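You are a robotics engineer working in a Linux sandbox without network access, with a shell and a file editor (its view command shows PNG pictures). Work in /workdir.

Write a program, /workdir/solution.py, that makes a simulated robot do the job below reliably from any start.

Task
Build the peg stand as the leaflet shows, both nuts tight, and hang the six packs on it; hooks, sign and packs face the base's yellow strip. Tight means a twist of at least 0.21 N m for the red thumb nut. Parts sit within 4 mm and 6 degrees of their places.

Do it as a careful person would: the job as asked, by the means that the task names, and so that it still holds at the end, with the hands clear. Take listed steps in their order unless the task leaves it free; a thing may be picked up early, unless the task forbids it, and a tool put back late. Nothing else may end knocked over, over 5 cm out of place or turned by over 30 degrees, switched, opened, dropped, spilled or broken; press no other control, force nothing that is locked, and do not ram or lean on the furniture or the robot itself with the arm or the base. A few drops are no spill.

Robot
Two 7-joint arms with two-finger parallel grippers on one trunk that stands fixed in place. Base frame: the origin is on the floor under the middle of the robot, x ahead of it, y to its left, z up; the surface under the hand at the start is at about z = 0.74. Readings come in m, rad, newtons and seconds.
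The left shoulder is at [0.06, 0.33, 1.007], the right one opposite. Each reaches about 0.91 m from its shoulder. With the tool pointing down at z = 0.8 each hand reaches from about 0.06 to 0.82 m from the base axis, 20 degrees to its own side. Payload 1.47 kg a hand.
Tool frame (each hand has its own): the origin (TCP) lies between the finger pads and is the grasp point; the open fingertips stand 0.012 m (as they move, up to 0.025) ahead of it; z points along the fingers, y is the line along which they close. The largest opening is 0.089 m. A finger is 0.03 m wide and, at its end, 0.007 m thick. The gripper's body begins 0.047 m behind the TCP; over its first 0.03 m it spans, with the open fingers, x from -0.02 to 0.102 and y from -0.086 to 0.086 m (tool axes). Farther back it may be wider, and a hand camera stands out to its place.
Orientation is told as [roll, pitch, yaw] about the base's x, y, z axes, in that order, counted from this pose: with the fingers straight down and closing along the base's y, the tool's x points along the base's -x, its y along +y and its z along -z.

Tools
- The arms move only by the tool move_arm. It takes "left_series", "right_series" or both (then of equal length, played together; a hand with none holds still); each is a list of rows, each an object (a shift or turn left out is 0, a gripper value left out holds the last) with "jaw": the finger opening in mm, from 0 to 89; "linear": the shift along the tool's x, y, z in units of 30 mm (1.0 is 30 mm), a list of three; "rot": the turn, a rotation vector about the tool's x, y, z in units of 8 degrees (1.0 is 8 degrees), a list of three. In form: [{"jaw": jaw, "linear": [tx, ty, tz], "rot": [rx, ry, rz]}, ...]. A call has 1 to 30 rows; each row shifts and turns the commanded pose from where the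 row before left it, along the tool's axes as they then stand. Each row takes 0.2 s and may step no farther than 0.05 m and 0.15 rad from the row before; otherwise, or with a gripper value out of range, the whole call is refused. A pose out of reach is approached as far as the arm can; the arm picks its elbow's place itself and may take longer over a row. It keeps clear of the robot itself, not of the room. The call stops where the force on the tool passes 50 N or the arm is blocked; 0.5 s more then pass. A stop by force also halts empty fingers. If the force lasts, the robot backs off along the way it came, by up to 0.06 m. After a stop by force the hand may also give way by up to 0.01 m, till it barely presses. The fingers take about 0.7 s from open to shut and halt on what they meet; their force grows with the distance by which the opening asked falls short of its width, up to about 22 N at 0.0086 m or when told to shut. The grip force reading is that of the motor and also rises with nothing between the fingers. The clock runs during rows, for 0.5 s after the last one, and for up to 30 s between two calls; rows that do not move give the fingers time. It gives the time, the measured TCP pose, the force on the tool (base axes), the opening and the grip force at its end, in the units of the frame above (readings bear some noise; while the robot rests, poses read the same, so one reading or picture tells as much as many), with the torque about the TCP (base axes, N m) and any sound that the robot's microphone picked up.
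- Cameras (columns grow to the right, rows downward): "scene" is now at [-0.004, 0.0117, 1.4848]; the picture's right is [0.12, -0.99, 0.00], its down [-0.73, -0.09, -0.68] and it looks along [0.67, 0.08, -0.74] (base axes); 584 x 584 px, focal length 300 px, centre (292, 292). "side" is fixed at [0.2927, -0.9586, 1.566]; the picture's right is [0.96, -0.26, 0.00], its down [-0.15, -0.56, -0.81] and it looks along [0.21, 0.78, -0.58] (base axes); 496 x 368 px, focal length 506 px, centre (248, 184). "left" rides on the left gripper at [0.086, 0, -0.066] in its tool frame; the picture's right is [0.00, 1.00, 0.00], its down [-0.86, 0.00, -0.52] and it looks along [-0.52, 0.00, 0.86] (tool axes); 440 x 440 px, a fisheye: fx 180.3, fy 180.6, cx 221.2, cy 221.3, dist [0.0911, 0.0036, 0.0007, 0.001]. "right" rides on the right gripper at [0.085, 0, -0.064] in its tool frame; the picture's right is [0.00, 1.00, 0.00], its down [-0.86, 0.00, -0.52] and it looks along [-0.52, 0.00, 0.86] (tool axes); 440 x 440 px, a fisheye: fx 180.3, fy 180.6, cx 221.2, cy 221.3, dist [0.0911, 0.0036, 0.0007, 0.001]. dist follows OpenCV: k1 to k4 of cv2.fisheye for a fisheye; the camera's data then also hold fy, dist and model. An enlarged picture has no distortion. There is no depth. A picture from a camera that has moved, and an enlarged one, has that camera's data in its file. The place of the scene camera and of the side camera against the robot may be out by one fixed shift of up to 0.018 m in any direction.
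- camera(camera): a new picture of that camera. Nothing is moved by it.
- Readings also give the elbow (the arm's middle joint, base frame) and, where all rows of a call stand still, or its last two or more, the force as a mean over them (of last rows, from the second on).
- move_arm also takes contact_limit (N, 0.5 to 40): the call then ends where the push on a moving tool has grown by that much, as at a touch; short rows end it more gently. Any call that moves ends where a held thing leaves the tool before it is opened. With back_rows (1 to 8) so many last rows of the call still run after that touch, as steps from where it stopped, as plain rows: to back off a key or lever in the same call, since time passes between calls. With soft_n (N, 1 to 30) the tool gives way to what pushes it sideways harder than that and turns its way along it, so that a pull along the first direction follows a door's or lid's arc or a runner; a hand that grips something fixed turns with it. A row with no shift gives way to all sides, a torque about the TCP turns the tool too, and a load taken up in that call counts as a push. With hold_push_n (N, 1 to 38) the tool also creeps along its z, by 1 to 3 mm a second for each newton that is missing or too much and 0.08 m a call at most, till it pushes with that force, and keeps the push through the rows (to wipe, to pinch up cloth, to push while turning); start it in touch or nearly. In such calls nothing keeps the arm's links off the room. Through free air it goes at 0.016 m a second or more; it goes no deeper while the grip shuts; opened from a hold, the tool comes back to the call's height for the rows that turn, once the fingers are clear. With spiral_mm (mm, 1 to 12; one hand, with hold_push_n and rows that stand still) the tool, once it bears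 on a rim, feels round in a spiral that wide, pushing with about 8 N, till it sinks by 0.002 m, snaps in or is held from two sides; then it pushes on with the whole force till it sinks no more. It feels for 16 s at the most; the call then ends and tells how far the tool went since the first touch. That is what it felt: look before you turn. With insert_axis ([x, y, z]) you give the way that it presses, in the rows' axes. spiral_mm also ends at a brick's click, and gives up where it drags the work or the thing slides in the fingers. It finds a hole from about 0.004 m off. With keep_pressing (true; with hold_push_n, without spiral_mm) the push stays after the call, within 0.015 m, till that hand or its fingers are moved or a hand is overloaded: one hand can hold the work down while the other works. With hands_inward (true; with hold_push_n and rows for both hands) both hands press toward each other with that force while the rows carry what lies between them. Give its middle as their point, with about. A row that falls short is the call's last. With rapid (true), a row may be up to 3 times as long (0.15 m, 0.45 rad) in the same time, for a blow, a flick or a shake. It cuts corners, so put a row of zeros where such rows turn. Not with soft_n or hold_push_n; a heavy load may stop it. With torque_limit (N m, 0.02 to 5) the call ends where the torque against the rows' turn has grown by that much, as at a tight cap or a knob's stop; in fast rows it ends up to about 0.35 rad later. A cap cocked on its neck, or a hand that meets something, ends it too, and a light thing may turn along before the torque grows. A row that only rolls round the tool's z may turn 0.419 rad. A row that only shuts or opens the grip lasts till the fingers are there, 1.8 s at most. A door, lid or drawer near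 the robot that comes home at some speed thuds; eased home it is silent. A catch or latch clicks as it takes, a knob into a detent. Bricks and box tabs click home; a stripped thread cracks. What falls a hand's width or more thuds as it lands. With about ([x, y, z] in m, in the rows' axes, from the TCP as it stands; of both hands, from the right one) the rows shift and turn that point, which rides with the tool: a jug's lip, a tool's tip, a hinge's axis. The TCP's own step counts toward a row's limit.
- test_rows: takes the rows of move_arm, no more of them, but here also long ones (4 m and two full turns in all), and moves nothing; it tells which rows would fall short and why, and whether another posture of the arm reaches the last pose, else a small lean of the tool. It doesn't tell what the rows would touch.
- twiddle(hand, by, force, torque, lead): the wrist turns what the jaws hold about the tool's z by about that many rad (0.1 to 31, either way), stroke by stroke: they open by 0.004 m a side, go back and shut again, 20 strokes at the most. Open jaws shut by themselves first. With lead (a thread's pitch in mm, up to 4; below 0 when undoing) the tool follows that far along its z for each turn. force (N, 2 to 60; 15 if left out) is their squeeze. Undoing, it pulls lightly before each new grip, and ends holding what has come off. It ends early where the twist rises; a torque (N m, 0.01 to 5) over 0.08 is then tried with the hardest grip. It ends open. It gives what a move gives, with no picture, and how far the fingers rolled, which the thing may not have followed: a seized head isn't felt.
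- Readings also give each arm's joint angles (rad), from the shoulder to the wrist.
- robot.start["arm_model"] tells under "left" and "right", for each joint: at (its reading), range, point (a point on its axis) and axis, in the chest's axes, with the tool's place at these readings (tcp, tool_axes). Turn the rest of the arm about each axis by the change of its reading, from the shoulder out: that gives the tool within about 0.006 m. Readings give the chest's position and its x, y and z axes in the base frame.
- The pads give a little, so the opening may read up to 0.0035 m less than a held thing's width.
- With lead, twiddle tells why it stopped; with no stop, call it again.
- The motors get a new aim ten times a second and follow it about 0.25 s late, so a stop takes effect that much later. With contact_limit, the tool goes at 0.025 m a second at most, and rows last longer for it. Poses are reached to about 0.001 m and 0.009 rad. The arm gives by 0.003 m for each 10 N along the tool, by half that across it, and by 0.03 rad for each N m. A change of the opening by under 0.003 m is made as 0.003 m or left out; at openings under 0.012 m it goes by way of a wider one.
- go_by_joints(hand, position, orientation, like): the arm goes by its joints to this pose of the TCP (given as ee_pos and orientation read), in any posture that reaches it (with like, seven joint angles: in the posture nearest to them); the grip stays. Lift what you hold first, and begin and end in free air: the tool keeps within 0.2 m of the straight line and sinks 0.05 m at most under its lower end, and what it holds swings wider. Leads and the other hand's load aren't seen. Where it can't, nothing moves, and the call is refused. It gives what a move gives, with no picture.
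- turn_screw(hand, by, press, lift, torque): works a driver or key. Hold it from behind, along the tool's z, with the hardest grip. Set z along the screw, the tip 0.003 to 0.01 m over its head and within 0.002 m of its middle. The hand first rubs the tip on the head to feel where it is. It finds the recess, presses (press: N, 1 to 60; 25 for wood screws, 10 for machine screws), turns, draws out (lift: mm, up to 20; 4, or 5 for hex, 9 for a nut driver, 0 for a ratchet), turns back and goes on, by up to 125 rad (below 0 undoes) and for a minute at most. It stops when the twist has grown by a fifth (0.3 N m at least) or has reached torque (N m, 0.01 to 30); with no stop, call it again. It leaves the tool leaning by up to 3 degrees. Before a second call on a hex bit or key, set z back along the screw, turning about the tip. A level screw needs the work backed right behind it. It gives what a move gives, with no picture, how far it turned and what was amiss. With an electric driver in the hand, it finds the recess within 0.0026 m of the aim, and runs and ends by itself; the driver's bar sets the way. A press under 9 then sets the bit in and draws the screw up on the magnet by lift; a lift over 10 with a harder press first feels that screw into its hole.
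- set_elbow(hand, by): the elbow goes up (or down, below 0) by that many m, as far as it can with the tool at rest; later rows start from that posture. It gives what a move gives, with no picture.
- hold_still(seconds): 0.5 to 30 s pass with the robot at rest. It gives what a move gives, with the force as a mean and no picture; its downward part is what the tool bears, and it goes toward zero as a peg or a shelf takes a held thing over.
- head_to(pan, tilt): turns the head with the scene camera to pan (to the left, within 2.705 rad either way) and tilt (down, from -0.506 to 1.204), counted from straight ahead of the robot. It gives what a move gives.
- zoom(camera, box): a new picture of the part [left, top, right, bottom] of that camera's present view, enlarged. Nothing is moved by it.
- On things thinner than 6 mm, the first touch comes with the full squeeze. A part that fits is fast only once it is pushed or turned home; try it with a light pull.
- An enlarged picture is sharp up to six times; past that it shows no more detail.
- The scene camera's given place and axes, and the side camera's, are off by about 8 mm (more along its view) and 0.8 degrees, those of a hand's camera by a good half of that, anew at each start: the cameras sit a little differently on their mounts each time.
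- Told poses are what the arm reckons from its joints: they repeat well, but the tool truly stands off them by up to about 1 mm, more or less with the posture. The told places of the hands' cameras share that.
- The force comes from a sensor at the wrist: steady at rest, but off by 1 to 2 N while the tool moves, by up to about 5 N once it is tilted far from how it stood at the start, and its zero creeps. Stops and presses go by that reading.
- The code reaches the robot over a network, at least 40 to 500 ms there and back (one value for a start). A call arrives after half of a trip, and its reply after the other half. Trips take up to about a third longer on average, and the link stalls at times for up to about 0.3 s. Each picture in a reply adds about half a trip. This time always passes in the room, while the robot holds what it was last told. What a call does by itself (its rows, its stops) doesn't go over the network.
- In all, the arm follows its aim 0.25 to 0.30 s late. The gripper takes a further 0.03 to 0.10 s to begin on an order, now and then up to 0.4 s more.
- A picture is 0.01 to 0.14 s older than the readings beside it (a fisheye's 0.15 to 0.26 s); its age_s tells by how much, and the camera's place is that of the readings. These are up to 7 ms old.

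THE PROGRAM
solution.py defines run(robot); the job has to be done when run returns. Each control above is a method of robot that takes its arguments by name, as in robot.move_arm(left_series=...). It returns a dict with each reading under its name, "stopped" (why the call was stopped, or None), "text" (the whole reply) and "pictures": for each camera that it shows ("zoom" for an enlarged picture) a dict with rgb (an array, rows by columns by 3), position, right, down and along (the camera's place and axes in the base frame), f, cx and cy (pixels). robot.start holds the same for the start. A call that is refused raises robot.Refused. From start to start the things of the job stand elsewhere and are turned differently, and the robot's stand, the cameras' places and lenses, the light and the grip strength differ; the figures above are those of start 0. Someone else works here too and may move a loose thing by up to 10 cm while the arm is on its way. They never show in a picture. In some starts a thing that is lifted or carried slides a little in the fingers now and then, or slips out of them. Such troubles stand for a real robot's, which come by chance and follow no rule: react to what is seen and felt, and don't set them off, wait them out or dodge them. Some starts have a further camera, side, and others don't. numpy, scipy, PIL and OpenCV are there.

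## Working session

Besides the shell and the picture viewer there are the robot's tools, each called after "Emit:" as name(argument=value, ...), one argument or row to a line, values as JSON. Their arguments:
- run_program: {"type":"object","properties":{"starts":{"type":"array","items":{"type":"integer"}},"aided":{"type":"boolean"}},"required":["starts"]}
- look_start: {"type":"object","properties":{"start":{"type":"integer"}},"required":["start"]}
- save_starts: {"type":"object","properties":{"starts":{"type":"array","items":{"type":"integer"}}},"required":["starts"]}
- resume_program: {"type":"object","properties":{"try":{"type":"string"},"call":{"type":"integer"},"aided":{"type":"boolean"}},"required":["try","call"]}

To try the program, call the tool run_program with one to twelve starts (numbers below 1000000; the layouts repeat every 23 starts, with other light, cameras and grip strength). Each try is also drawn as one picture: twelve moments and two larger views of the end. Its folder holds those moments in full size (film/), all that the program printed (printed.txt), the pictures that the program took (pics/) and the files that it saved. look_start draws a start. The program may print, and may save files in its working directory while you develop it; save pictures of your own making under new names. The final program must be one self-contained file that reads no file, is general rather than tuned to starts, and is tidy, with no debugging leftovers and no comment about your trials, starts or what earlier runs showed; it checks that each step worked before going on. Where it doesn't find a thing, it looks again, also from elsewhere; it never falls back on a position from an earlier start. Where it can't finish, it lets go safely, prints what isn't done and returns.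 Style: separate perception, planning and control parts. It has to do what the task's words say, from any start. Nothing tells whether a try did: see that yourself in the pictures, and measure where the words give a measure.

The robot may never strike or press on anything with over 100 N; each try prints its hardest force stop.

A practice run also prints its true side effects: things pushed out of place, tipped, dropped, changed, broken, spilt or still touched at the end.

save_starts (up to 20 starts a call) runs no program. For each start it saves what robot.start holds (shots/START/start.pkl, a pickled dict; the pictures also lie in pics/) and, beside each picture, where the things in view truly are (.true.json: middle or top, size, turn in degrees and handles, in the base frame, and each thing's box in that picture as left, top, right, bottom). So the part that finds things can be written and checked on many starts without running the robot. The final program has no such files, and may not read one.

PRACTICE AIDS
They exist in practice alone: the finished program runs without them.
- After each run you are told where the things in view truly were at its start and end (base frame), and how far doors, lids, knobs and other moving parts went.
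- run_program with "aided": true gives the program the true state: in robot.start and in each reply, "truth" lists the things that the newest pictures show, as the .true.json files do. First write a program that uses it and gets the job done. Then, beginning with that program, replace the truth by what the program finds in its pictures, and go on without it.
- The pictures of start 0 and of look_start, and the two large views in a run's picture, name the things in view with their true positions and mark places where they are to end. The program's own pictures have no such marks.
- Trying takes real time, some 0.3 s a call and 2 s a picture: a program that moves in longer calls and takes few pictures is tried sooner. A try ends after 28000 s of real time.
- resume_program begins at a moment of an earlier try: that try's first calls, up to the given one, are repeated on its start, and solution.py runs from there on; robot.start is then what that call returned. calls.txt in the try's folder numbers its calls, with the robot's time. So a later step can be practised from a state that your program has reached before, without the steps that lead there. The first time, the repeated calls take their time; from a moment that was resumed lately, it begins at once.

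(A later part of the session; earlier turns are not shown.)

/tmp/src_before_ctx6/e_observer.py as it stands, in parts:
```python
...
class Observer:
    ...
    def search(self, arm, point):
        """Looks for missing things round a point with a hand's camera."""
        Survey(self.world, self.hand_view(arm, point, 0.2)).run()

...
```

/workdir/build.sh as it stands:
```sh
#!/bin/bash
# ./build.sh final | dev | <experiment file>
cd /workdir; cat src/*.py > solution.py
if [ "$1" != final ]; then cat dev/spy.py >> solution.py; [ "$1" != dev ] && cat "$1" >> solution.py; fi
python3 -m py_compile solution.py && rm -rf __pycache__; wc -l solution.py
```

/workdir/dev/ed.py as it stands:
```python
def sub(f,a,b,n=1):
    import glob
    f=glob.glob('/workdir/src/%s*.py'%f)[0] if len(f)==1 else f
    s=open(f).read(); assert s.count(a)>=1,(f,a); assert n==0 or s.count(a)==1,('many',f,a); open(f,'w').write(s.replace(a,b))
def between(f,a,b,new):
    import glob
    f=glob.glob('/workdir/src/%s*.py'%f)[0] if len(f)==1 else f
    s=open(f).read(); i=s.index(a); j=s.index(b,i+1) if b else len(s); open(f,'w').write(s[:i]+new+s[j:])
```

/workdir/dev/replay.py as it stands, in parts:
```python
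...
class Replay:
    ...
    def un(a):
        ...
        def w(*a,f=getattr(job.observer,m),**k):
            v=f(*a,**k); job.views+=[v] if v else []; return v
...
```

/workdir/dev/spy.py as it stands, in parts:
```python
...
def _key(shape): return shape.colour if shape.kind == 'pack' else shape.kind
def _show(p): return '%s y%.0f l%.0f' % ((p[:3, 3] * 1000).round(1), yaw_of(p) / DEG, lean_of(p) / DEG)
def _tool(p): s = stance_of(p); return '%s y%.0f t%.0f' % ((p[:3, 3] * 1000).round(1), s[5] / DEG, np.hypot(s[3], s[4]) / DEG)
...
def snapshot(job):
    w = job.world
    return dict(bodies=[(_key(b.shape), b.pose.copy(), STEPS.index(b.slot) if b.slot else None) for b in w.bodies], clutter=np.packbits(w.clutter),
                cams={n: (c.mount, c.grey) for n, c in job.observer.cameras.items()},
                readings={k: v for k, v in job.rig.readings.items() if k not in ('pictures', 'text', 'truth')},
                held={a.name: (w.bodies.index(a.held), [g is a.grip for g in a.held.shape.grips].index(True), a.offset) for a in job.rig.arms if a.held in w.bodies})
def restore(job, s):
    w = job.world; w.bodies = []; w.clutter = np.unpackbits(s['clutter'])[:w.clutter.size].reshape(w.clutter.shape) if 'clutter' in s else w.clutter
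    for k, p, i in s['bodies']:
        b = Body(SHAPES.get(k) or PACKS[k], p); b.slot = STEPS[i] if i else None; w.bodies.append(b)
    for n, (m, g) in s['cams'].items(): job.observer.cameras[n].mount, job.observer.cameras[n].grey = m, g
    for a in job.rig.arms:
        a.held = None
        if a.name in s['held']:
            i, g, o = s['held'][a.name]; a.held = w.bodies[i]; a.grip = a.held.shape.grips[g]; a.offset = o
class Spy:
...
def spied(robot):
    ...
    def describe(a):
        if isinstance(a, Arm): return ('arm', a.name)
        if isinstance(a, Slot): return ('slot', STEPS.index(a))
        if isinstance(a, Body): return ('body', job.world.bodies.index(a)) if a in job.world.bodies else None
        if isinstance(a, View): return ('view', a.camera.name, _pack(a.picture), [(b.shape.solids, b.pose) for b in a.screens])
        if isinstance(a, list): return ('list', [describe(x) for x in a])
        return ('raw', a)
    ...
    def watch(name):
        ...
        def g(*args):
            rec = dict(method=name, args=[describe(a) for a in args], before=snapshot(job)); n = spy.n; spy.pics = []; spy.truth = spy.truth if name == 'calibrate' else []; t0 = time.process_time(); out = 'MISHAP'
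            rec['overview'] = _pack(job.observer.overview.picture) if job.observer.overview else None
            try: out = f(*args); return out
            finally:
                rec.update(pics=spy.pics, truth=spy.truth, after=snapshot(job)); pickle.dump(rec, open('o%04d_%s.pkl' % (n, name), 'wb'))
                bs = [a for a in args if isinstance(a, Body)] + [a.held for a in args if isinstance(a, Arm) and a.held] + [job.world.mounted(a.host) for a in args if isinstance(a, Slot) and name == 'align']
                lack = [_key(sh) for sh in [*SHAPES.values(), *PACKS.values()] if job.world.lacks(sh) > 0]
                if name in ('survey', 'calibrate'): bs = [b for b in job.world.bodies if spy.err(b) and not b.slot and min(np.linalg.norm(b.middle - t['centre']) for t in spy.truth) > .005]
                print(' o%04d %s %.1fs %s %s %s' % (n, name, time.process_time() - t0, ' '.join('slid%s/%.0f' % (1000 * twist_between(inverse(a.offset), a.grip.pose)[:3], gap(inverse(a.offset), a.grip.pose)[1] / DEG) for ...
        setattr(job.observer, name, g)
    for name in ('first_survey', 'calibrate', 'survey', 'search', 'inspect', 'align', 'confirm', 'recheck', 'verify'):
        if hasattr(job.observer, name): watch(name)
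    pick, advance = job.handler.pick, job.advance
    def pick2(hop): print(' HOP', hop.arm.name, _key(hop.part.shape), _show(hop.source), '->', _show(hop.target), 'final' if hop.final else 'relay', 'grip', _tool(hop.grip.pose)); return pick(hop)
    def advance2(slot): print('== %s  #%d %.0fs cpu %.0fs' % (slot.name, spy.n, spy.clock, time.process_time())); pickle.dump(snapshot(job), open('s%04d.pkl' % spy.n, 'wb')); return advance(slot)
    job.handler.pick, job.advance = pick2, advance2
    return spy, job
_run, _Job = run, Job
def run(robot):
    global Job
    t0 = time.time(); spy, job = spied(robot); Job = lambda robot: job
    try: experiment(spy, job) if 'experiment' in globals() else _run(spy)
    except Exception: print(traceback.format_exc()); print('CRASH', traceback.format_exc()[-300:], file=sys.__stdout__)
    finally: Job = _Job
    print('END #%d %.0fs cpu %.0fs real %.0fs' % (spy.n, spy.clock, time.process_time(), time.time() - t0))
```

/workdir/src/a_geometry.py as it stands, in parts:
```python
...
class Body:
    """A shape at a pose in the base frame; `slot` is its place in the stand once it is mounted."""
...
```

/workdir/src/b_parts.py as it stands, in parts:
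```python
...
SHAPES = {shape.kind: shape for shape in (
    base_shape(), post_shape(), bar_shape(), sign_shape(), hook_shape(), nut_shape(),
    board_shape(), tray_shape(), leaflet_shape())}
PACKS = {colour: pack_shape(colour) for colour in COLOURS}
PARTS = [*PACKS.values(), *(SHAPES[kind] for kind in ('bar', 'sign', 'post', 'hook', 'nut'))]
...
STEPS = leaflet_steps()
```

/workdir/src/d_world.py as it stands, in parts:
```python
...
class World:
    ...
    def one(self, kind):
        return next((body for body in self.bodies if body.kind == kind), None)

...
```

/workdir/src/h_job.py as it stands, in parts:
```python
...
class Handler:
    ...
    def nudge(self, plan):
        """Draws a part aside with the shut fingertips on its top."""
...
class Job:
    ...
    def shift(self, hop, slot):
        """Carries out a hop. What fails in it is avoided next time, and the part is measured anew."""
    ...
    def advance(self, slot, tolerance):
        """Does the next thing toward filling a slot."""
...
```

```bash
cd /workdir && cat dev/replay.py dev/lg.sh dev/stats.py dev/errs.py dev/mv.py dev/env.py dev/ed.py dev/x_drop.py
```

```text
exec(open('/workdir/dev/env.py').read())
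exec(open('/workdir/dev/spy.py').read().split('_run, _Job')[0])
def _un(p): return {**p,'rgb':cv2.imdecode(p['rgb'],1)}
class Replay:
    def __init__(s,start,pics): s.start,s.pics=start,list(pics)
    def zoom(s,**k): return {'pictures':{'zoom':_un(s.pics.pop(0))}}
    def camera(s,camera): return {'pictures':{camera:_un(s.pics.pop(0))}}
def rundir(n):
    n=str(n).split(':'); return sorted(_g.glob('/workdir/runs/%03d_start%s'%(int(n[0]),n[1] if len(n)>1 else '*')))[0]
def load(run,n,state='before'):
    d=rundir(run); f=_g.glob(d+'/o%04d_*.pkl'%n)[0] if isinstance(n,int) else sorted(_g.glob(d+'/o*_%s.pkl'%n))[0]
    rec=pickle.load(open(f,'rb')); st=pickle.load(open(d+'/start.pkl','rb')); st['pictures']={k:_un(p) for k,p in st['pictures'].items()}
    job=Job(Replay(st,rec['pics'])); job.rig.readings.update(rec[state]['readings']); restore(job,rec[state])
    if rec['overview']: job.observer.overview=View(job.observer.cameras['scene'],_un(rec['overview']))
    def un(a):
        if a[0]=='arm': return job.rig.arms[a[1]=='right']
        if a[0]=='slot': return STEPS[a[1]]
        if a[0]=='body': return job.world.bodies[a[1]]
        if a[0]=='list': return [un(x) for x in a[1]]
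        if a[0]=='view':
            sc=[]
            for so,p in a[3]: sh=Shape('limb'); sh.solids=so; sc.append(Body(sh,p))
            return View(job.observer.cameras[a[1]],_un(a[2]),sc)
        return a[1]
    job.views=[]
    for m in ('hand_view','scene_view','table_view'):
        def w(*a,f=getattr(job.observer,m),**k):
            v=f(*a,**k); job.views+=[v] if v else []; return v
        setattr(job.observer,m,w)
    job.args=[un(a) for a in rec['args']] if state=='before' else []; job.rec=rec; job.spy=Spy.__new__(Spy); job.spy.truth=rec['truth']
    job.redo=lambda: getattr(job.observer,rec['method'])(*job.args)
    return job
def state(run,n):
    d=rundir(run); s=pickle.load(open(d+'/s%04d.pkl'%n,'rb')); st=pickle.load(open(d+'/start.pkl','rb')); st['pictures']={k:_un(p) for k,p in st['pictures'].items()}
    job=Job(Replay(st,[])); job.rig.readings.update(s['readings']); restore(job,s); return job
if __name__=='__main__' and sys.argv[0].endswith('replay.py'):
    ims=[]
    for n in sys.argv[2:]:
        job=load(sys.argv[1],int(n))
        try: print(job.rec['method'], type(job.redo()))
        except Mishap as m: print('mishap',m)
        ims+=[draw(v,job.world.bodies,1.4 if v.size[0]<500 else 1.06) for v in job.views]
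    mont('/tmp/a.png',ims,3 if ims[0].shape[1]<700 else 1)
#!/bin/bash
# lg.sh RUN:start from to   (call numbers); without numbers: only the non-move lines
d=$(ls -d /workdir/runs/$(printf %03d ${1%%:*})_start${1##*:}); 
if [ -z "$2" ]; then grep -v '^   #\| survey [0-9.]*s *$' $d/log.txt | cut -c1-${W:-200}; else
awk -v a=$2 -v b=${3:-99999} '{ if (match($0,/^   #[0-9]+/)) n=substr($1,2)+0; if (n>=a && n<=b) print }' $d/log.txt | sed 's/ J\[[^]]*\]//; s/posit=.*like=\[[^]]*\]//; s/  */ /g' | cut -c1-${W:-200}; fi
import sys,glob,re,collections
for run in sys.argv[1:]:
    c=collections.defaultdict(collections.Counter); rolls=[]
    for f in sorted(glob.glob('/workdir/runs/%03d_*/log.txt'%int(run))):
        kind=None; tot=0
        for l in open(f):
            if l.startswith(' HOP'): kind=l.split()[2]; kind='pack' if kind in('green','pink','blue') else kind; kind+='-relay' if 'relay' in l else ''; c[kind]['hops']+=1; tot=0
            elif ' align ' in l: c[kind]['align']+=1
            elif 'spira' in l: c[kind]['spiral']+=1
            elif 'test_rows' in l: c[kind]['testfail']+=1
            elif 'left the tool' in l: c[kind]['left']+=1
            if 'rolled=' in l:
                tot+=float(re.search(r'rolled=([-\d.]+)',l).group(1))
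                if 'torque asked' in l: rolls.append(round(tot,1))
            m=re.search(r'(sound|hear)\S*=(.*)',l)
            if m: c[kind][m.group(2)[:30]]+=1
    for k,v in c.items(): print(k,dict(v))
    print(rolls)
import sys,glob,re,collections,numpy as np
d=collections.defaultdict(list)
for f in glob.glob('/workdir/runs/%03d_*/log.txt'%int(sys.argv[1])):
    for l in open(f):
        m=re.match(r' o\d+ (inspect|align|confirm)',l)
        if m:
            for i,(k,e,a) in enumerate(re.findall(r'(\w+) e\[([^]]*)\] a(-?\d+)',l)):
                d[m.group(1)+('-host' if i else ''),'pack' if k in('green','pink','blue') else k].append([*map(float,e.split()),float(a)])
np.set_printoptions(precision=1,suppress=True)
for k,v in sorted(d.items()): v=np.array(v); print(k,len(v),'med',np.median(v,0),'max',np.abs(v).max(0))
# mv.py RUN:start/n ...  -> small montage of the views of these observer calls
exec(open('/workdir/dev/replay.py').read().replace("__name__=='__main__'","False"))
ims=[]
for a in sys.argv[1:]:
    run,n=a.split('/'); job=load(run,int(n))
    try: out=job.redo(); print(a,job.rec['method'],out if isinstance(out,(bool,np.bool_)) else '')
    except Mishap as m: print(a,'mishap',m)
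    ims+=[draw(v,job.world.bodies,440/v.size[1]) for v in job.views]
mont('/tmp/a.png',ims,3 if ims[0].shape[1]<700 else 1)
import sys; sys.path.insert(0,'/workdir')
import glob as _g, json, pickle, time
for _f in sorted(_g.glob('/workdir/src/*.py')): exec(compile(open(_f).read(),_f,'exec'))
from mont import mont
np.set_printoptions(precision=3, suppress=True, linewidth=200)
def show(p): return '%s rv %s' % ((p[:3, 3] * 1000).round(1), (rotvec(p) / DEG).round(1))
def truth(s):
    T={}
    for f in _g.glob(f'/workdir/shots/{s}/pics/*.true.json'):
        for t in json.load(open(f))['things']: T[(t['name'],tuple(t['centre']))]=t
    return list(T.values())
def draw(v, bodies, k=2):
    im = cv2.resize(np.ascontiguousarray(v.rgb[..., ::-1]), None, fx=k, fy=k, interpolation=cv2.INTER_CUBIC)
    for b in bodies:
        for p in Outline(b, v, [c for c in bodies if c is not b]).pixels:
            cv2.circle(im, tuple(int(round(((c + .5) * k - .5) * 16)) for c in p), 8, (255, 0, 255), -1, cv2.LINE_AA, 4)
    return im
def sub(f,a,b,n=1):
    import glob
    f=glob.glob('/workdir/src/%s*.py'%f)[0] if len(f)==1 else f
    s=open(f).read(); assert s.count(a)>=1,(f,a); assert n==0 or s.count(a)==1,('many',f,a); open(f,'w').write(s.replace(a,b))
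def between(f,a,b,new):
    import glob
    f=glob.glob('/workdir/src/%s*.py'%f)[0] if len(f)==1 else f
    s=open(f).read(); i=s.index(a); j=s.index(b,i+1) if b else len(s); open(f,'w').write(s[:i]+new+s[j:])

def experiment(spy, job):
    job.prepare(); w, h, ob = job.world, job.handler, job.observer
    rng = np.random.default_rng(int(1e4 * abs(spy.start['left_ee_pos'][0])))
    order = [STEPS[k] for k in (4, 1, 10, 5, 8, 3, 11, 7, 6, 2, 12, 13)]
    done = []
    for n, slot in enumerate(order):
        try:
            spy.truth = []; before = ob.table_view(); t0 = list(spy.truth)
            goal = w.one('base').pose @ slot.pose
            plans = [plan_transfer(w, job.rig.arms, p, slot, goal, False) for p in w.loose(slot.shape) if p not in done]
            cost, hop = min(plans, key=lambda p: p[0])
            if not np.isfinite(cost) or not h.pick(hop): print('skip', slot.name); h.park(); continue
            arm, part = hop.arm, hop.part
            target = h.tool_for(arm, raised(hop.target @ slot.entry[0], 0.012))
            way = next(x for x in routes(arm, target, h.obstacles(arm)) if arm.can_follow(x))
            rows = rows_through(way, CARRY_STEP); k = max(1, int(len(rows) * rng.uniform(0.15, 0.95)))
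            rows = rows[:k + 3]; rows[max(0, len(rows) - 3)]['jaw'] = hop.grip.width + 25
            job.rig.play({arm: rows}); at = part.pose.copy(); arm.held = None; w.forget(part)
            spy.hold_still(seconds=1.5)
            arm.move(tools_of(within_reach(arm, stance_of(raised(arm.pose, 0.06)), 0.005))[0], step=0.02); h.park()
            spy.truth = []; after = ob.table_view(); t1 = list(spy.truth)
            mine = [t for t in t1 if _NAME.get(t['name'], t['name'].split()[0]) == _key(part.shape) and all(np.linalg.norm(b.middle - t['centre']) > .012 for b in w.bodies if b.shape is part.shape) and all(np.linalg.norm(b.position - t['centre']) > .012 for b in done)]
            print('DROP', n, _key(part.shape), _show(at), '->', [(np.round(t['centre'], 3).tolist(), t['yaw'], t['tilt']) for t in mine])
            point = (np.array(mine[0]['centre']) if mine else w.on_floor([at[:3, 3]])[0]) + rng.normal(size=3) * 0.006
            snap_ = snapshot(job); r = part.shape.radius
            tmp = Body(block('x', (-r / MM, r / MM), (-r / MM, r / MM), (-20, min(r / MM, 60))), frame(point)); w.bodies.append(tmp)
            arm = job.rig.arms[int(point[1] < 0)]
            views = [ob.scene_view(point, r + 0.035)]
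            for yaw in (0, 90, 270):
                try:
                    h.travel(arm, vantage(arm, point, arm.sign * yaw * DEG, 0.09 + 0.7 * r, w.bodies)); views.append(ob.hand_view(arm, point, r + 0.035))
                except Mishap as m: print(m)
            w.forget(tmp); h.park()
            d = lambda v: (v.camera.name, {**v.picture, 'rgb': cv2.imencode('.jpg', v.picture['rgb'], [1, 96])[1]}, [(b.shape.solids, b.pose) for b in v.screens])
            pickle.dump(dict(key=_key(part.shape), at=at, point=point, truth=mine, all=spy.truth, world=snap_, before=d(before), after=d(after), views=[d(v) for v in views if v], done=[(b.position, b.key) for b in done]), open('d%02d.pkl' % n, 'wb'))
            mark = Body(part.shape, frame(mine[0]['centre'] if mine else point)); mark.key = _key(part.shape); done.append(mark)
        except (Mishap, StopIteration, ValueError) as m:
            print('mishap', slot.name, repr(m)); h.make_safe(); h.park()
```

```bash
cd /workdir && df -h . | tail -1 && du -sh runs && exec python3 - <<'E'
exec(open('dev/ed.py').read())
f='dev/spy.py'
sub(f,"[g is a.grip for g in a.held.shape.grips].index(True), a.offset) for a in job.rig.arms if a.held in w.bodies})",
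 "[g.pose is a.grip.pose for g in a.held.shape.grips].index(True), a.offset) for a in job.rig.arms if a.held in w.bodies},\n                failures={a.name: list(a.failures) for a in job.rig.arms}, last={_key(sh): (b.pose, b.airborne) for sh, b in w.last_seen.items()})")
sub(f,"    for a in job.rig.arms:\n        a.held = None\n","    for k, (p, air) in s.get('last', {}).items(): b = Body(SHAPES.get(k) or PACKS[k], p); b.airborne = air; w.last_seen[b.shape] = b\n    for a in job.rig.arms:\n        a.held = None; a.failures = s.get('failures', {}).get(a.name, [])\n")
sub(f,"        if isinstance(a, Slot): return","        if isinstance(a, Shape): return ('shape', _key(a))\n        if isinstance(a, Slot): return")
sub(f,"spy.truth = spy.truth if name == 'calibrate' else []","spy.truth = spy.truth if name in ('calibrate', 'study') else []")
sub(f,"            try: out = f(*args); return out\n","            if name in ('study', 'head_clues', 'calibrate'): rec['table'] = describe(job.observer.table)\n            if name in ('study', 'head_clues'): rec['complete'] = describe(job.observer.complete_in[args[0]])\n            try: out = f(*args); return out\n")
sub(f,"                lack = [","                if name == 'study': bs = [job.world.bodies[-1]] if out is not False and out is not np.False_ and out != 'MISHAP' else []; out = '%s at %s: %s' % (_key(args[0]), args[1] * 1000, out)\n                if name == 'head_clues': out = '%s %s' % (_key(args[0]), [list(map(int, p * 1000)) for p in out] if out != 'MISHAP' else out)\n                if name == 'review': out = str([_key(b.shape) for b in out]); bs = args[0]\n                lack = [")
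sub(f,"('first_survey', 'calibrate', 'survey', 'search', 'inspect', 'align', 'confirm', 'recheck', 'verify')","('first_survey', 'calibrate', 'survey', 'head_clues', 'study', 'inspect', 'align', 'confirm', 'review')")
between(f,"    pick, advance = job.handler.pick","    return spy, job",'''    shift, advance, nudge, safe, drag = job.shift, job.advance, job.handler.nudge, job.handler.make_safe, job.handler.drag_base
    def shift2(hop, slot): print(' HOP', hop.arm.name, _key(hop.part.shape), _show(hop.source), '->', _show(hop.target), hop.onto, 'grip', _tool(hop.grip.pose), 'w%.0f c%.1f' % (hop.grip.width, hop.grip.cost), 'cpu %.0f' % time.process_time()); return shift(hop, slot)
    def advance2(slot, tol): print('== %s  #%d %.0fs cpu %.0fs' % (slot.name, spy.n, spy.clock, time.process_time())); pickle.dump(snapshot(job), open('s%04d.pkl' % spy.n, 'wb')); return advance(slot, tol)
    def nudge2(p): print(' NUDGE', p.arm.name, _key(p.part.shape), _show(p.part.pose), _tool(p.tool), p.shift * 1000); return nudge(p)
    def drag2(d): print(' DRAG', _show(job.world.one('base').pose), '->', _show(d.target)); return drag(d)
    def safe2():
        e = sys.exc_info()[1]; print(' MISHAP #%d' % spy.n, repr(e))
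        if not isinstance(e, Mishap): print('BUG', traceback.format_exc()); print('BUG', repr(e)[:100], file=sys.__stdout__)
        return safe()
    job.shift, job.advance, job.handler.nudge, job.handler.make_safe, job.handler.drag_base = shift2, advance2, nudge2, safe2, drag2
''')
sub(f,"    print('END #%d %.0fs cpu %.0fs real %.0fs' % (spy.n, spy.clock, time.process_time(), time.time() - t0))","    print('END #%d %.0fs cpu %.0fs real %.0fs' % (spy.n, spy.clock, time.process_time(), time.time() - t0))")
f='dev/replay.py'
sub(f,"        if a[0]=='slot': return STEPS[a[1]]\n","        if a[0]=='slot': return STEPS[a[1]]\n        if a[0]=='shape': return SHAPES.get(a[1]) or PACKS[a[1]]\n")
sub(f,"    job.views=[]\n","    job.views=[]\n    if 'table' in rec: job.observer.table=un(rec['table'])\n    if 'complete' in rec: job.observer.complete_in=dict.fromkeys(PARTS,un(rec['complete']))\n")
sub(f,"    job.redo=lambda","    if rec['method']=='study' and state=='before': job.views=list(job.args[2])\n    job.redo=lambda")
sub('dev/stats.py',"kind+='-relay' if 'relay' in l else ''","kind+='' if ' slot ' in l else '-'+re.search(r' (table|air|seat) ',l).group(1)")
E
cd /workdir; ./build.sh dev
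```

```text
/dev/vda        252G  3.6G   78G   5% /
2.0G	runs
```

Emit:
run_program(
  starts=[300,301,302,305,307,309],
  aided=true,
)

```text
start 300: the program ran to its end; ended at 686 s after 401 calls; force stops 0; side effects: pegs header was dropped, not set down; pegs post was dropped, not set down; pegs bar was dropped, not set down; picture: runs/024_start300/film.png
truly, at the start (base frame, m): peg stand base middle [0.679, 0.015, 0.762], turned 106.0 degrees; white post middle [0.714, 0.407, 0.842], turned -90.0 degrees; white post middle [0.714, 0.317, 0.842], turned -90.0 degrees; cross bar middle [0.479, 0.026, 0.748], turned -90.0 degrees; header sign middle [0.538, 0.069, 0.766], turned -90.0 degrees; peg hook middle [0.604, 0.422, 0.775], turned -90.0 degrees; green hand wipes pack middle [0.515, -0.247, 0.798], turned -81.0 degrees; green hand wipes pack middle [0.654, -0.321, 0.798], turned -86.0 degrees; peg hook middle [0.604, 0.362, 0.775], turned -90.0 degrees; pink face wipes pack middle [0.525, -0.336, 0.798], turned -81.0 degrees; pink face wipes pack middle [0.579, -0.239, 0.798], turned -86.0 degrees; peg hook middle [0.604, 0.302, 0.775], turned -90.0 degrees; blue lens wipes pack middle [0.644, -0.232, 0.798], turned -81.0 degrees; blue lens wipes pack middle [0.59, -0.329, 0.798], turned -86.0 degrees; red thumb nut middle [0.505, 0.345, 0.76], turned 96.0 degrees; red thumb nut middle [0.525, 0.446, 0.76], turned -86.0 degrees
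truly, at the end (base frame, m): peg stand base middle [0.679, 0.015, 0.762], turned 106.0 degrees; white post middle [0.692, -0.012, 0.758], turned -146.0 degrees; white post middle [0.665, 0.161, 0.759], turned 46.0 degrees; cross bar middle [0.459, 0.028, 0.752], turned -88.0 degrees; header sign middle [0.494, 0.069, 0.746], turned -90.0 degrees; peg hook middle [0.127, 0.101, 0.055], turned -164.0 degrees; green hand wipes pack middle [0.429, -0.143, 0.751], turned 32.0 degrees; green hand wipes pack middle [0.788, -0.122, 0.76], turned -15.0 degrees; peg hook middle [0.677, 0.244, 0.751], turned -1.0 degrees; pink face wipes pack middle [0.64, -0.107, 0.778], turned -145.0 degrees; pink face wipes pack middle [0.58, -0.24, 0.798], turned -86.0 degrees; peg hook middle [0.576, -0.025, 0.784], turned 107.0 degrees; blue lens wipes pack middle [0.644, -0.232, 0.798], turned -81.0 degrees; blue lens wipes pack middle [0.715, -0.167, 0.756], turned -10.0 degrees; red thumb nut middle [0.5, 0.345, 0.76], turned 97.0 degrees; red thumb nut middle [0.519, 0.446, 0.76], turned -86.0 degrees

start 301: the program ran to its end; ended at 656 s after 407 calls; force stops 0; side effects: none; picture: runs/024_start301/film.png
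truly, at the start (base frame, m): peg stand base middle [0.611, 0.037, 0.762], turned -3.0 degrees; white post middle [0.649, 0.346, 0.842], turned -88.0 degrees; white post middle [0.653, 0.256, 0.842], turned -88.0 degrees; cross bar middle [0.421, -0.026, 0.748], turned -93.0 degrees; header sign middle [0.37, 0.0, 0.766], turned 91.0 degrees; peg hook middle [0.538, 0.357, 0.775], turned -88.0 degrees; green hand wipes pack middle [0.549, -0.292, 0.798], turned -117.0 degrees; green hand wipes pack middle [0.618, -0.434, 0.798], turned -122.0 degrees; peg hook middle [0.541, 0.297, 0.775], turned -88.0 degrees; pink face wipes pack middle [0.505, -0.37, 0.798], turned -117.0 degrees; pink face wipes pack middle [0.606, -0.324, 0.798], turned -122.0 degrees; peg hook middle [0.543, 0.237, 0.775], turned -88.0 degrees; blue lens wipes pack middle [0.663, -0.356, 0.798], turned -117.0 degrees; blue lens wipes pack middle [0.562, -0.402, 0.798], turned -122.0 degrees; red thumb nut middle [0.631, 0.194, 0.75], turned 119.0 degrees; red thumb nut middle [0.729, 0.199, 0.748], turned 52.0 degrees
truly, at the end (base frame, m): peg stand base middle [0.611, 0.037, 0.762], turned -3.0 degrees; white post middle [0.786, 0.087, 0.748], turned -171.0 degrees; white post middle [0.495, 0.175, 0.756], turned 92.0 degrees; cross bar middle [0.421, -0.026, 0.748], turned -93.0 degrees; header sign middle [0.519, 0.075, 0.782], turned 36.0 degrees; peg hook middle [0.805, 0.183, 0.75], turned 104.0 degrees; green hand wipes pack middle [0.466, -0.065, 0.759], turned 46.0 degrees; green hand wipes pack middle [0.602, 0.005, 0.761], turned 170.0 degrees; peg hook middle [0.637, 0.059, 0.759], turned -122.0 degrees; pink face wipes pack middle [0.505, -0.37, 0.798], turned -117.0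 degrees; pink face wipes pack middle [0.63, -0.115, 0.751], turned 11.0 degrees; peg hook middle [0.561, 0.122, 0.75], turned 160.0 degrees; blue lens wipes pack middle [0.719, -0.386, 0.765], turned -119.0 degrees; blue lens wipes pack middle [0.626, -0.313, 0.767], turned 166.0 degrees; red thumb nut middle [0.632, 0.194, 0.75], turned 119.0 degrees; red thumb nut middle [0.729, 0.199, 0.748], turned 52.0 degrees

start 302: the program ran to its end; ended at 653 s after 402 calls; force stops 0; side effects: none; picture: runs/024_start302/film.png
truly, at the start (base frame, m): peg stand base middle [0.651, 0.001, 0.762], turned -101.0 degrees; white post middle [0.672, 0.382, 0.842], turned -96.0 degrees; white post middle [0.662, 0.293, 0.842], turned -96.0 degrees; cross bar middle [0.395, -0.081, 0.748], turned 89.0 degrees; header sign middle [0.5, 0.059, 0.766], turned -86.0 degrees; peg hook middle [0.564, 0.409, 0.775], turned -96.0 degrees; green hand wipes pack middle [0.494, -0.302, 0.798], turned -66.0 degrees; green hand wipes pack middle [0.648, -0.338, 0.798], turned -71.0 degrees; peg hook middle [0.557, 0.35, 0.775], turned -96.0 degrees; pink face wipes pack middle [0.527, -0.386, 0.798], turned -66.0 degrees; pink face wipes pack middle [0.554, -0.278, 0.798], turned -71.0 degrees; peg hook middle [0.55, 0.29, 0.775], turned -96.0 degrees; blue lens wipes pack middle [0.615, -0.254, 0.798], turned -66.0 degrees; blue lens wipes pack middle [0.588, -0.362, 0.798], turned -71.0 degrees; red thumb nut middle [0.714, 0.393, 0.751], turned -78.0 degrees; red thumb nut middle [0.678, 0.228, 0.754], turned 0.0 degrees
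truly, at the end (base frame, m): peg stand base middle [0.651, 0.001, 0.762], turned -101.0 degrees; white post middle [0.741, 0.134, 0.758], turned -101.0 degrees; white post middle [0.742, -0.017, 0.748], turned 75.0 degrees; cross bar middle [0.629, -0.03, 0.758], turned 82.0 degrees; header sign middle [0.518, 0.038, 0.746], turned -95.0 degrees; peg hook middle [0.486, 0.486, 0.749], turned 90.0 degrees; green hand wipes pack middle [0.487, -0.232, 0.766], turned -68.0 degrees; green hand wipes pack middle [0.54, -0.009, 0.788], turned 175.0 degrees; peg hook middle [0.384, 0.524, 0.75], turned -146.0 degrees; pink face wipes pack middle [0.448, -0.131, 0.768], turned -126.0 degrees; pink face wipes pack middle [0.554, -0.278, 0.798], turned -71.0 degrees; peg hook middle [0.547, 0.29, 0.775], turned -98.0 degrees; blue lens wipes pack middle [0.615, -0.254, 0.798], turned -66.0 degrees; blue lens wipes pack middle [0.671, 0.003, 0.77], turned -64.0 degrees; red thumb nut middle [0.714, 0.393, 0.751], turned -79.0 degrees; red thumb nut middle [0.678, 0.228, 0.754], turned 0.0 degrees

start 305: the program ran to its end; ended at 552 s after 389 calls; force stops 0; side effects: none; picture: runs/024_start305/film.png
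truly, at the start (base frame, m): peg stand base middle [0.628, 0.067, 0.762], turned 92.0 degrees; white post middle [0.623, 0.44, 0.842], turned -79.0 degrees; white post middle [0.641, 0.352, 0.842], turned -79.0 degrees; cross bar middle [0.428, -0.184, 0.748], turned -87.0 degrees; header sign middle [0.502, 0.053, 0.766], turned -99.0 degrees; peg hook middle [0.512, 0.433, 0.775], turned -79.0 degrees; green hand wipes pack middle [0.542, -0.237, 0.798], turned -59.0 degrees; green hand wipes pack middle [0.699, -0.253, 0.798], turned -64.0 degrees; peg hook middle [0.524, 0.374, 0.775], turned -79.0 degrees; pink face wipes pack middle [0.585, -0.316, 0.798], turned -59.0 degrees; pink face wipes pack middle [0.599, -0.205, 0.798], turned -64.0 degrees; peg hook middle [0.536, 0.315, 0.775], turned -79.0 degrees; blue lens wipes pack middle [0.656, -0.174, 0.798], turned -59.0 degrees; blue lens wipes pack middle [0.642, -0.284, 0.798], turned -64.0 degrees; red thumb nut middle [0.535, 0.255, 0.748], turned -112.0 degrees; red thumb nut middle [0.641, 0.314, 0.76], turned 96.0 degrees
truly, at the end (base frame, m): peg stand base middle [0.628, 0.067, 0.762], turned 92.0 degrees; white post middle [0.5, 0.199, 0.753], turned 101.0 degrees; white post middle [0.643, 0.174, 0.765], turned -88.0 degrees; cross bar middle [0.465, -0.119, 0.748], turned -84.0 degrees; header sign middle [0.519, 0.104, 0.756], turned -168.0 degrees; peg hook middle [0.512, 0.433, 0.775], turned -80.0 degrees; green hand wipes pack middle [0.51, -0.081, 0.755], turned 23.0 degrees; green hand wipes pack middle [0.723, -0.083, 0.758], turned -55.0 degrees; peg hook middle [0.57, 0.156, 0.75], turned -83.0 degrees; pink face wipes pack middle [0.54, -0.162, 0.766], turned 118.0 degrees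; pink face wipes pack middle [0.599, -0.209, 0.798], turned -60.0 degrees; peg hook middle [0.535, 0.316, 0.775], turned -80.0 degrees; blue lens wipes pack middle [0.652, -0.182, 0.799], turned -56.0 degrees; blue lens wipes pack middle [0.632, -0.122, 0.788], turned 2.0 degrees; red thumb nut middle [0.554, 0.24, 0.751], turned -75.0 degrees; red thumb nut middle [0.641, 0.314, 0.76], turned 96.0 degrees

start 307: the program ran to its end; ended at 535 s after 298 calls; force stops 0; side effects: none; picture: runs/024_start307/film.png
truly, at the start (base frame, m): peg stand base middle [0.71, -0.032, 0.762], turned -88.0 degrees; white post middle [0.78, 0.293, 0.842], turned -90.0 degrees; white post middle [0.78, 0.203, 0.842], turned -90.0 degrees; cross bar middle [0.473, -0.009, 0.748], turned -84.0 degrees; header sign middle [0.539, -0.078, 0.766], turned -88.0 degrees; peg hook middle [0.669, 0.307, 0.775], turned -90.0 degrees; green hand wipes pack middle [0.595, -0.304, 0.798], turned -121.0 degrees; green hand wipes pack middle [0.655, -0.45, 0.798], turned -126.0 degrees; peg hook middle [0.67, 0.247, 0.775], turned -90.0 degrees; pink face wipes pack middle [0.546, -0.38, 0.798], turned -121.0 degrees; pink face wipes pack middle [0.65, -0.34, 0.798], turned -126.0 degrees; peg hook middle [0.67, 0.187, 0.775], turned -90.0 degrees; blue lens wipes pack middle [0.704, -0.375, 0.798], turned -121.0 degrees; blue lens wipes pack middle [0.601, -0.415, 0.798], turned -126.0 degrees; red thumb nut middle [0.793, 0.156, 0.76], turned -45.0 degrees; red thumb nut middle [0.719, 0.387, 0.748], turned 149.0 degrees
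truly, at the end (base frame, m): peg stand base middle [0.71, -0.032, 0.762], turned -88.0 degrees; white post middle [0.535, 0.255, 0.76], turned 177.0 degrees; white post middle [0.768, 0.003, 0.758], turned -179.0 degrees; cross bar middle [0.473, -0.009, 0.748], turned -84.0 degrees; header sign middle [0.539, -0.078, 0.766], turned -88.0 degrees; peg hook middle [0.669, 0.306, 0.775], turned -88.0 degrees; green hand wipes pack middle [0.58, -0.041, 0.774], turned -91.0 degrees; green hand wipes pack middle [0.653, -0.047, 0.804], turned -95.0 degrees; peg hook middle [0.669, 0.248, 0.775], turned -89.0 degrees; pink face wipes pack middle [0.71, -0.103, 0.761], turned -112.0 degrees; pink face wipes pack middle [0.65, -0.34, 0.798], turned -126.0 degrees; peg hook middle [0.67, 0.188, 0.775], turned -89.0 degrees; blue lens wipes pack middle [0.704, -0.375, 0.798], turned -121.0 degrees; blue lens wipes pack middle [0.436, -0.286, 0.751], turned -107.0 degrees; red thumb nut middle [0.793, 0.157, 0.76], turned -45.0 degrees; red thumb nut middle [0.719, 0.387, 0.748], turned 149.0 degrees

start 309: the program ran to its end; ended at 632 s after 396 calls; force stops 0; side effects: none; picture: runs/024_start309/film.png
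truly, at the start (base frame, m): peg stand base middle [0.696, 0.053, 0.762], turned -81.0 degrees; white post middle [0.741, 0.403, 0.842], turned -103.0 degrees; white post middle [0.721, 0.316, 0.842], turned -103.0 degrees; cross bar middle [0.445, -0.018, 0.748], turned -94.0 degrees; header sign middle [0.517, 0.054, 0.766], turned -96.0 degrees; peg hook middle [0.637, 0.443, 0.775], turned -103.0 degrees; green hand wipes pack middle [0.559, -0.194, 0.798], turned -102.0 degrees; green hand wipes pack middle [0.662, -0.314, 0.798], turned -107.0 degrees; peg hook middle [0.623, 0.384, 0.775], turned -103.0 degrees; pink face wipes pack middle [0.536, -0.282, 0.798], turned -102.0 degrees; pink face wipes pack middle [0.622, -0.211, 0.798], turned -107.0 degrees; peg hook middle [0.61, 0.326, 0.775], turned -103.0 degrees; blue lens wipes pack middle [0.685, -0.227, 0.798], turned -102.0 degrees; blue lens wipes pack middle [0.599, -0.298, 0.798], turned -107.0 degrees; red thumb nut middle [0.445, 0.348, 0.748], turned -134.0 degrees; red thumb nut middle [0.752, 0.223, 0.748], turned -136.0 degrees
truly, at the end (base frame, m): peg stand base middle [0.696, 0.053, 0.762], turned -81.0 degrees; white post middle [0.663, 0.287, 0.76], turned -95.0 degrees; white post middle [0.699, 0.147, 0.758], turned 17.0 degrees; cross bar middle [0.577, 0.02, 0.748], turned -89.0 degrees; header sign middle [0.487, 0.074, 0.746], turned -107.0 degrees; peg hook middle [0.565, 0.209, 0.75], turned 4.0 degrees; green hand wipes pack middle [0.603, 0.066, 0.768], turned 89.0 degrees; green hand wipes pack middle [0.714, 0.025, 0.773], turned -37.0 degrees; peg hook middle [0.619, 0.383, 0.775], turned -101.0 degrees; pink face wipes pack middle [0.536, -0.281, 0.798], turned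 -102.0 degrees; pink face wipes pack middle [0.583, -0.025, 0.77], turned -88.0 degrees; peg hook middle [0.698, -0.003, 0.757], turned 32.0 degrees; blue lens wipes pack middle [0.599, -0.105, 0.766], turned -87.0 degrees; blue lens wipes pack middle [0.599, -0.298, 0.798], turned -107.0 degrees; red thumb nut middle [0.445, 0.348, 0.748], turned -134.0 degrees; red thumb nut middle [0.752, 0.223, 0.748], turned -136.0 degrees
```

```bash
cd /workdir && ls -la solution.py dev/spy.py && grep -c "def experiment" solution.py; grep -c "def advance2(slot, tol)" solution.py dev/spy.py; ls runs/024_start300 | head -20; grep -c DROP runs/024_start300/log.txt
```

```text
-rw-r--r-- 1 agent agent   9515 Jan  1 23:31 dev/spy.py
-rw-r--r-- 1 agent agent 111584 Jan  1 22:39 solution.py
1
solution.py:0
dev/spy.py:1
calls.txt
d00.pkl
d01.pkl
d02.pkl
d03.pkl
d05.pkl
d06.pkl
d07.pkl
d08.pkl
d09.pkl
d10.pkl
d11.pkl
film
film.png
log.txt
o0007_first_survey.pkl
o0035_calibrate.pkl
o0040_inspect.pkl
o0077_inspect.pkl
o0114_inspect.pkl
11
```

```bash
cd /workdir && ./build.sh dev && grep -c "def experiment" solution.py; grep -c "def advance2(slot, tol)" solution.py
```

```text
2680 solution.py
0
1
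```

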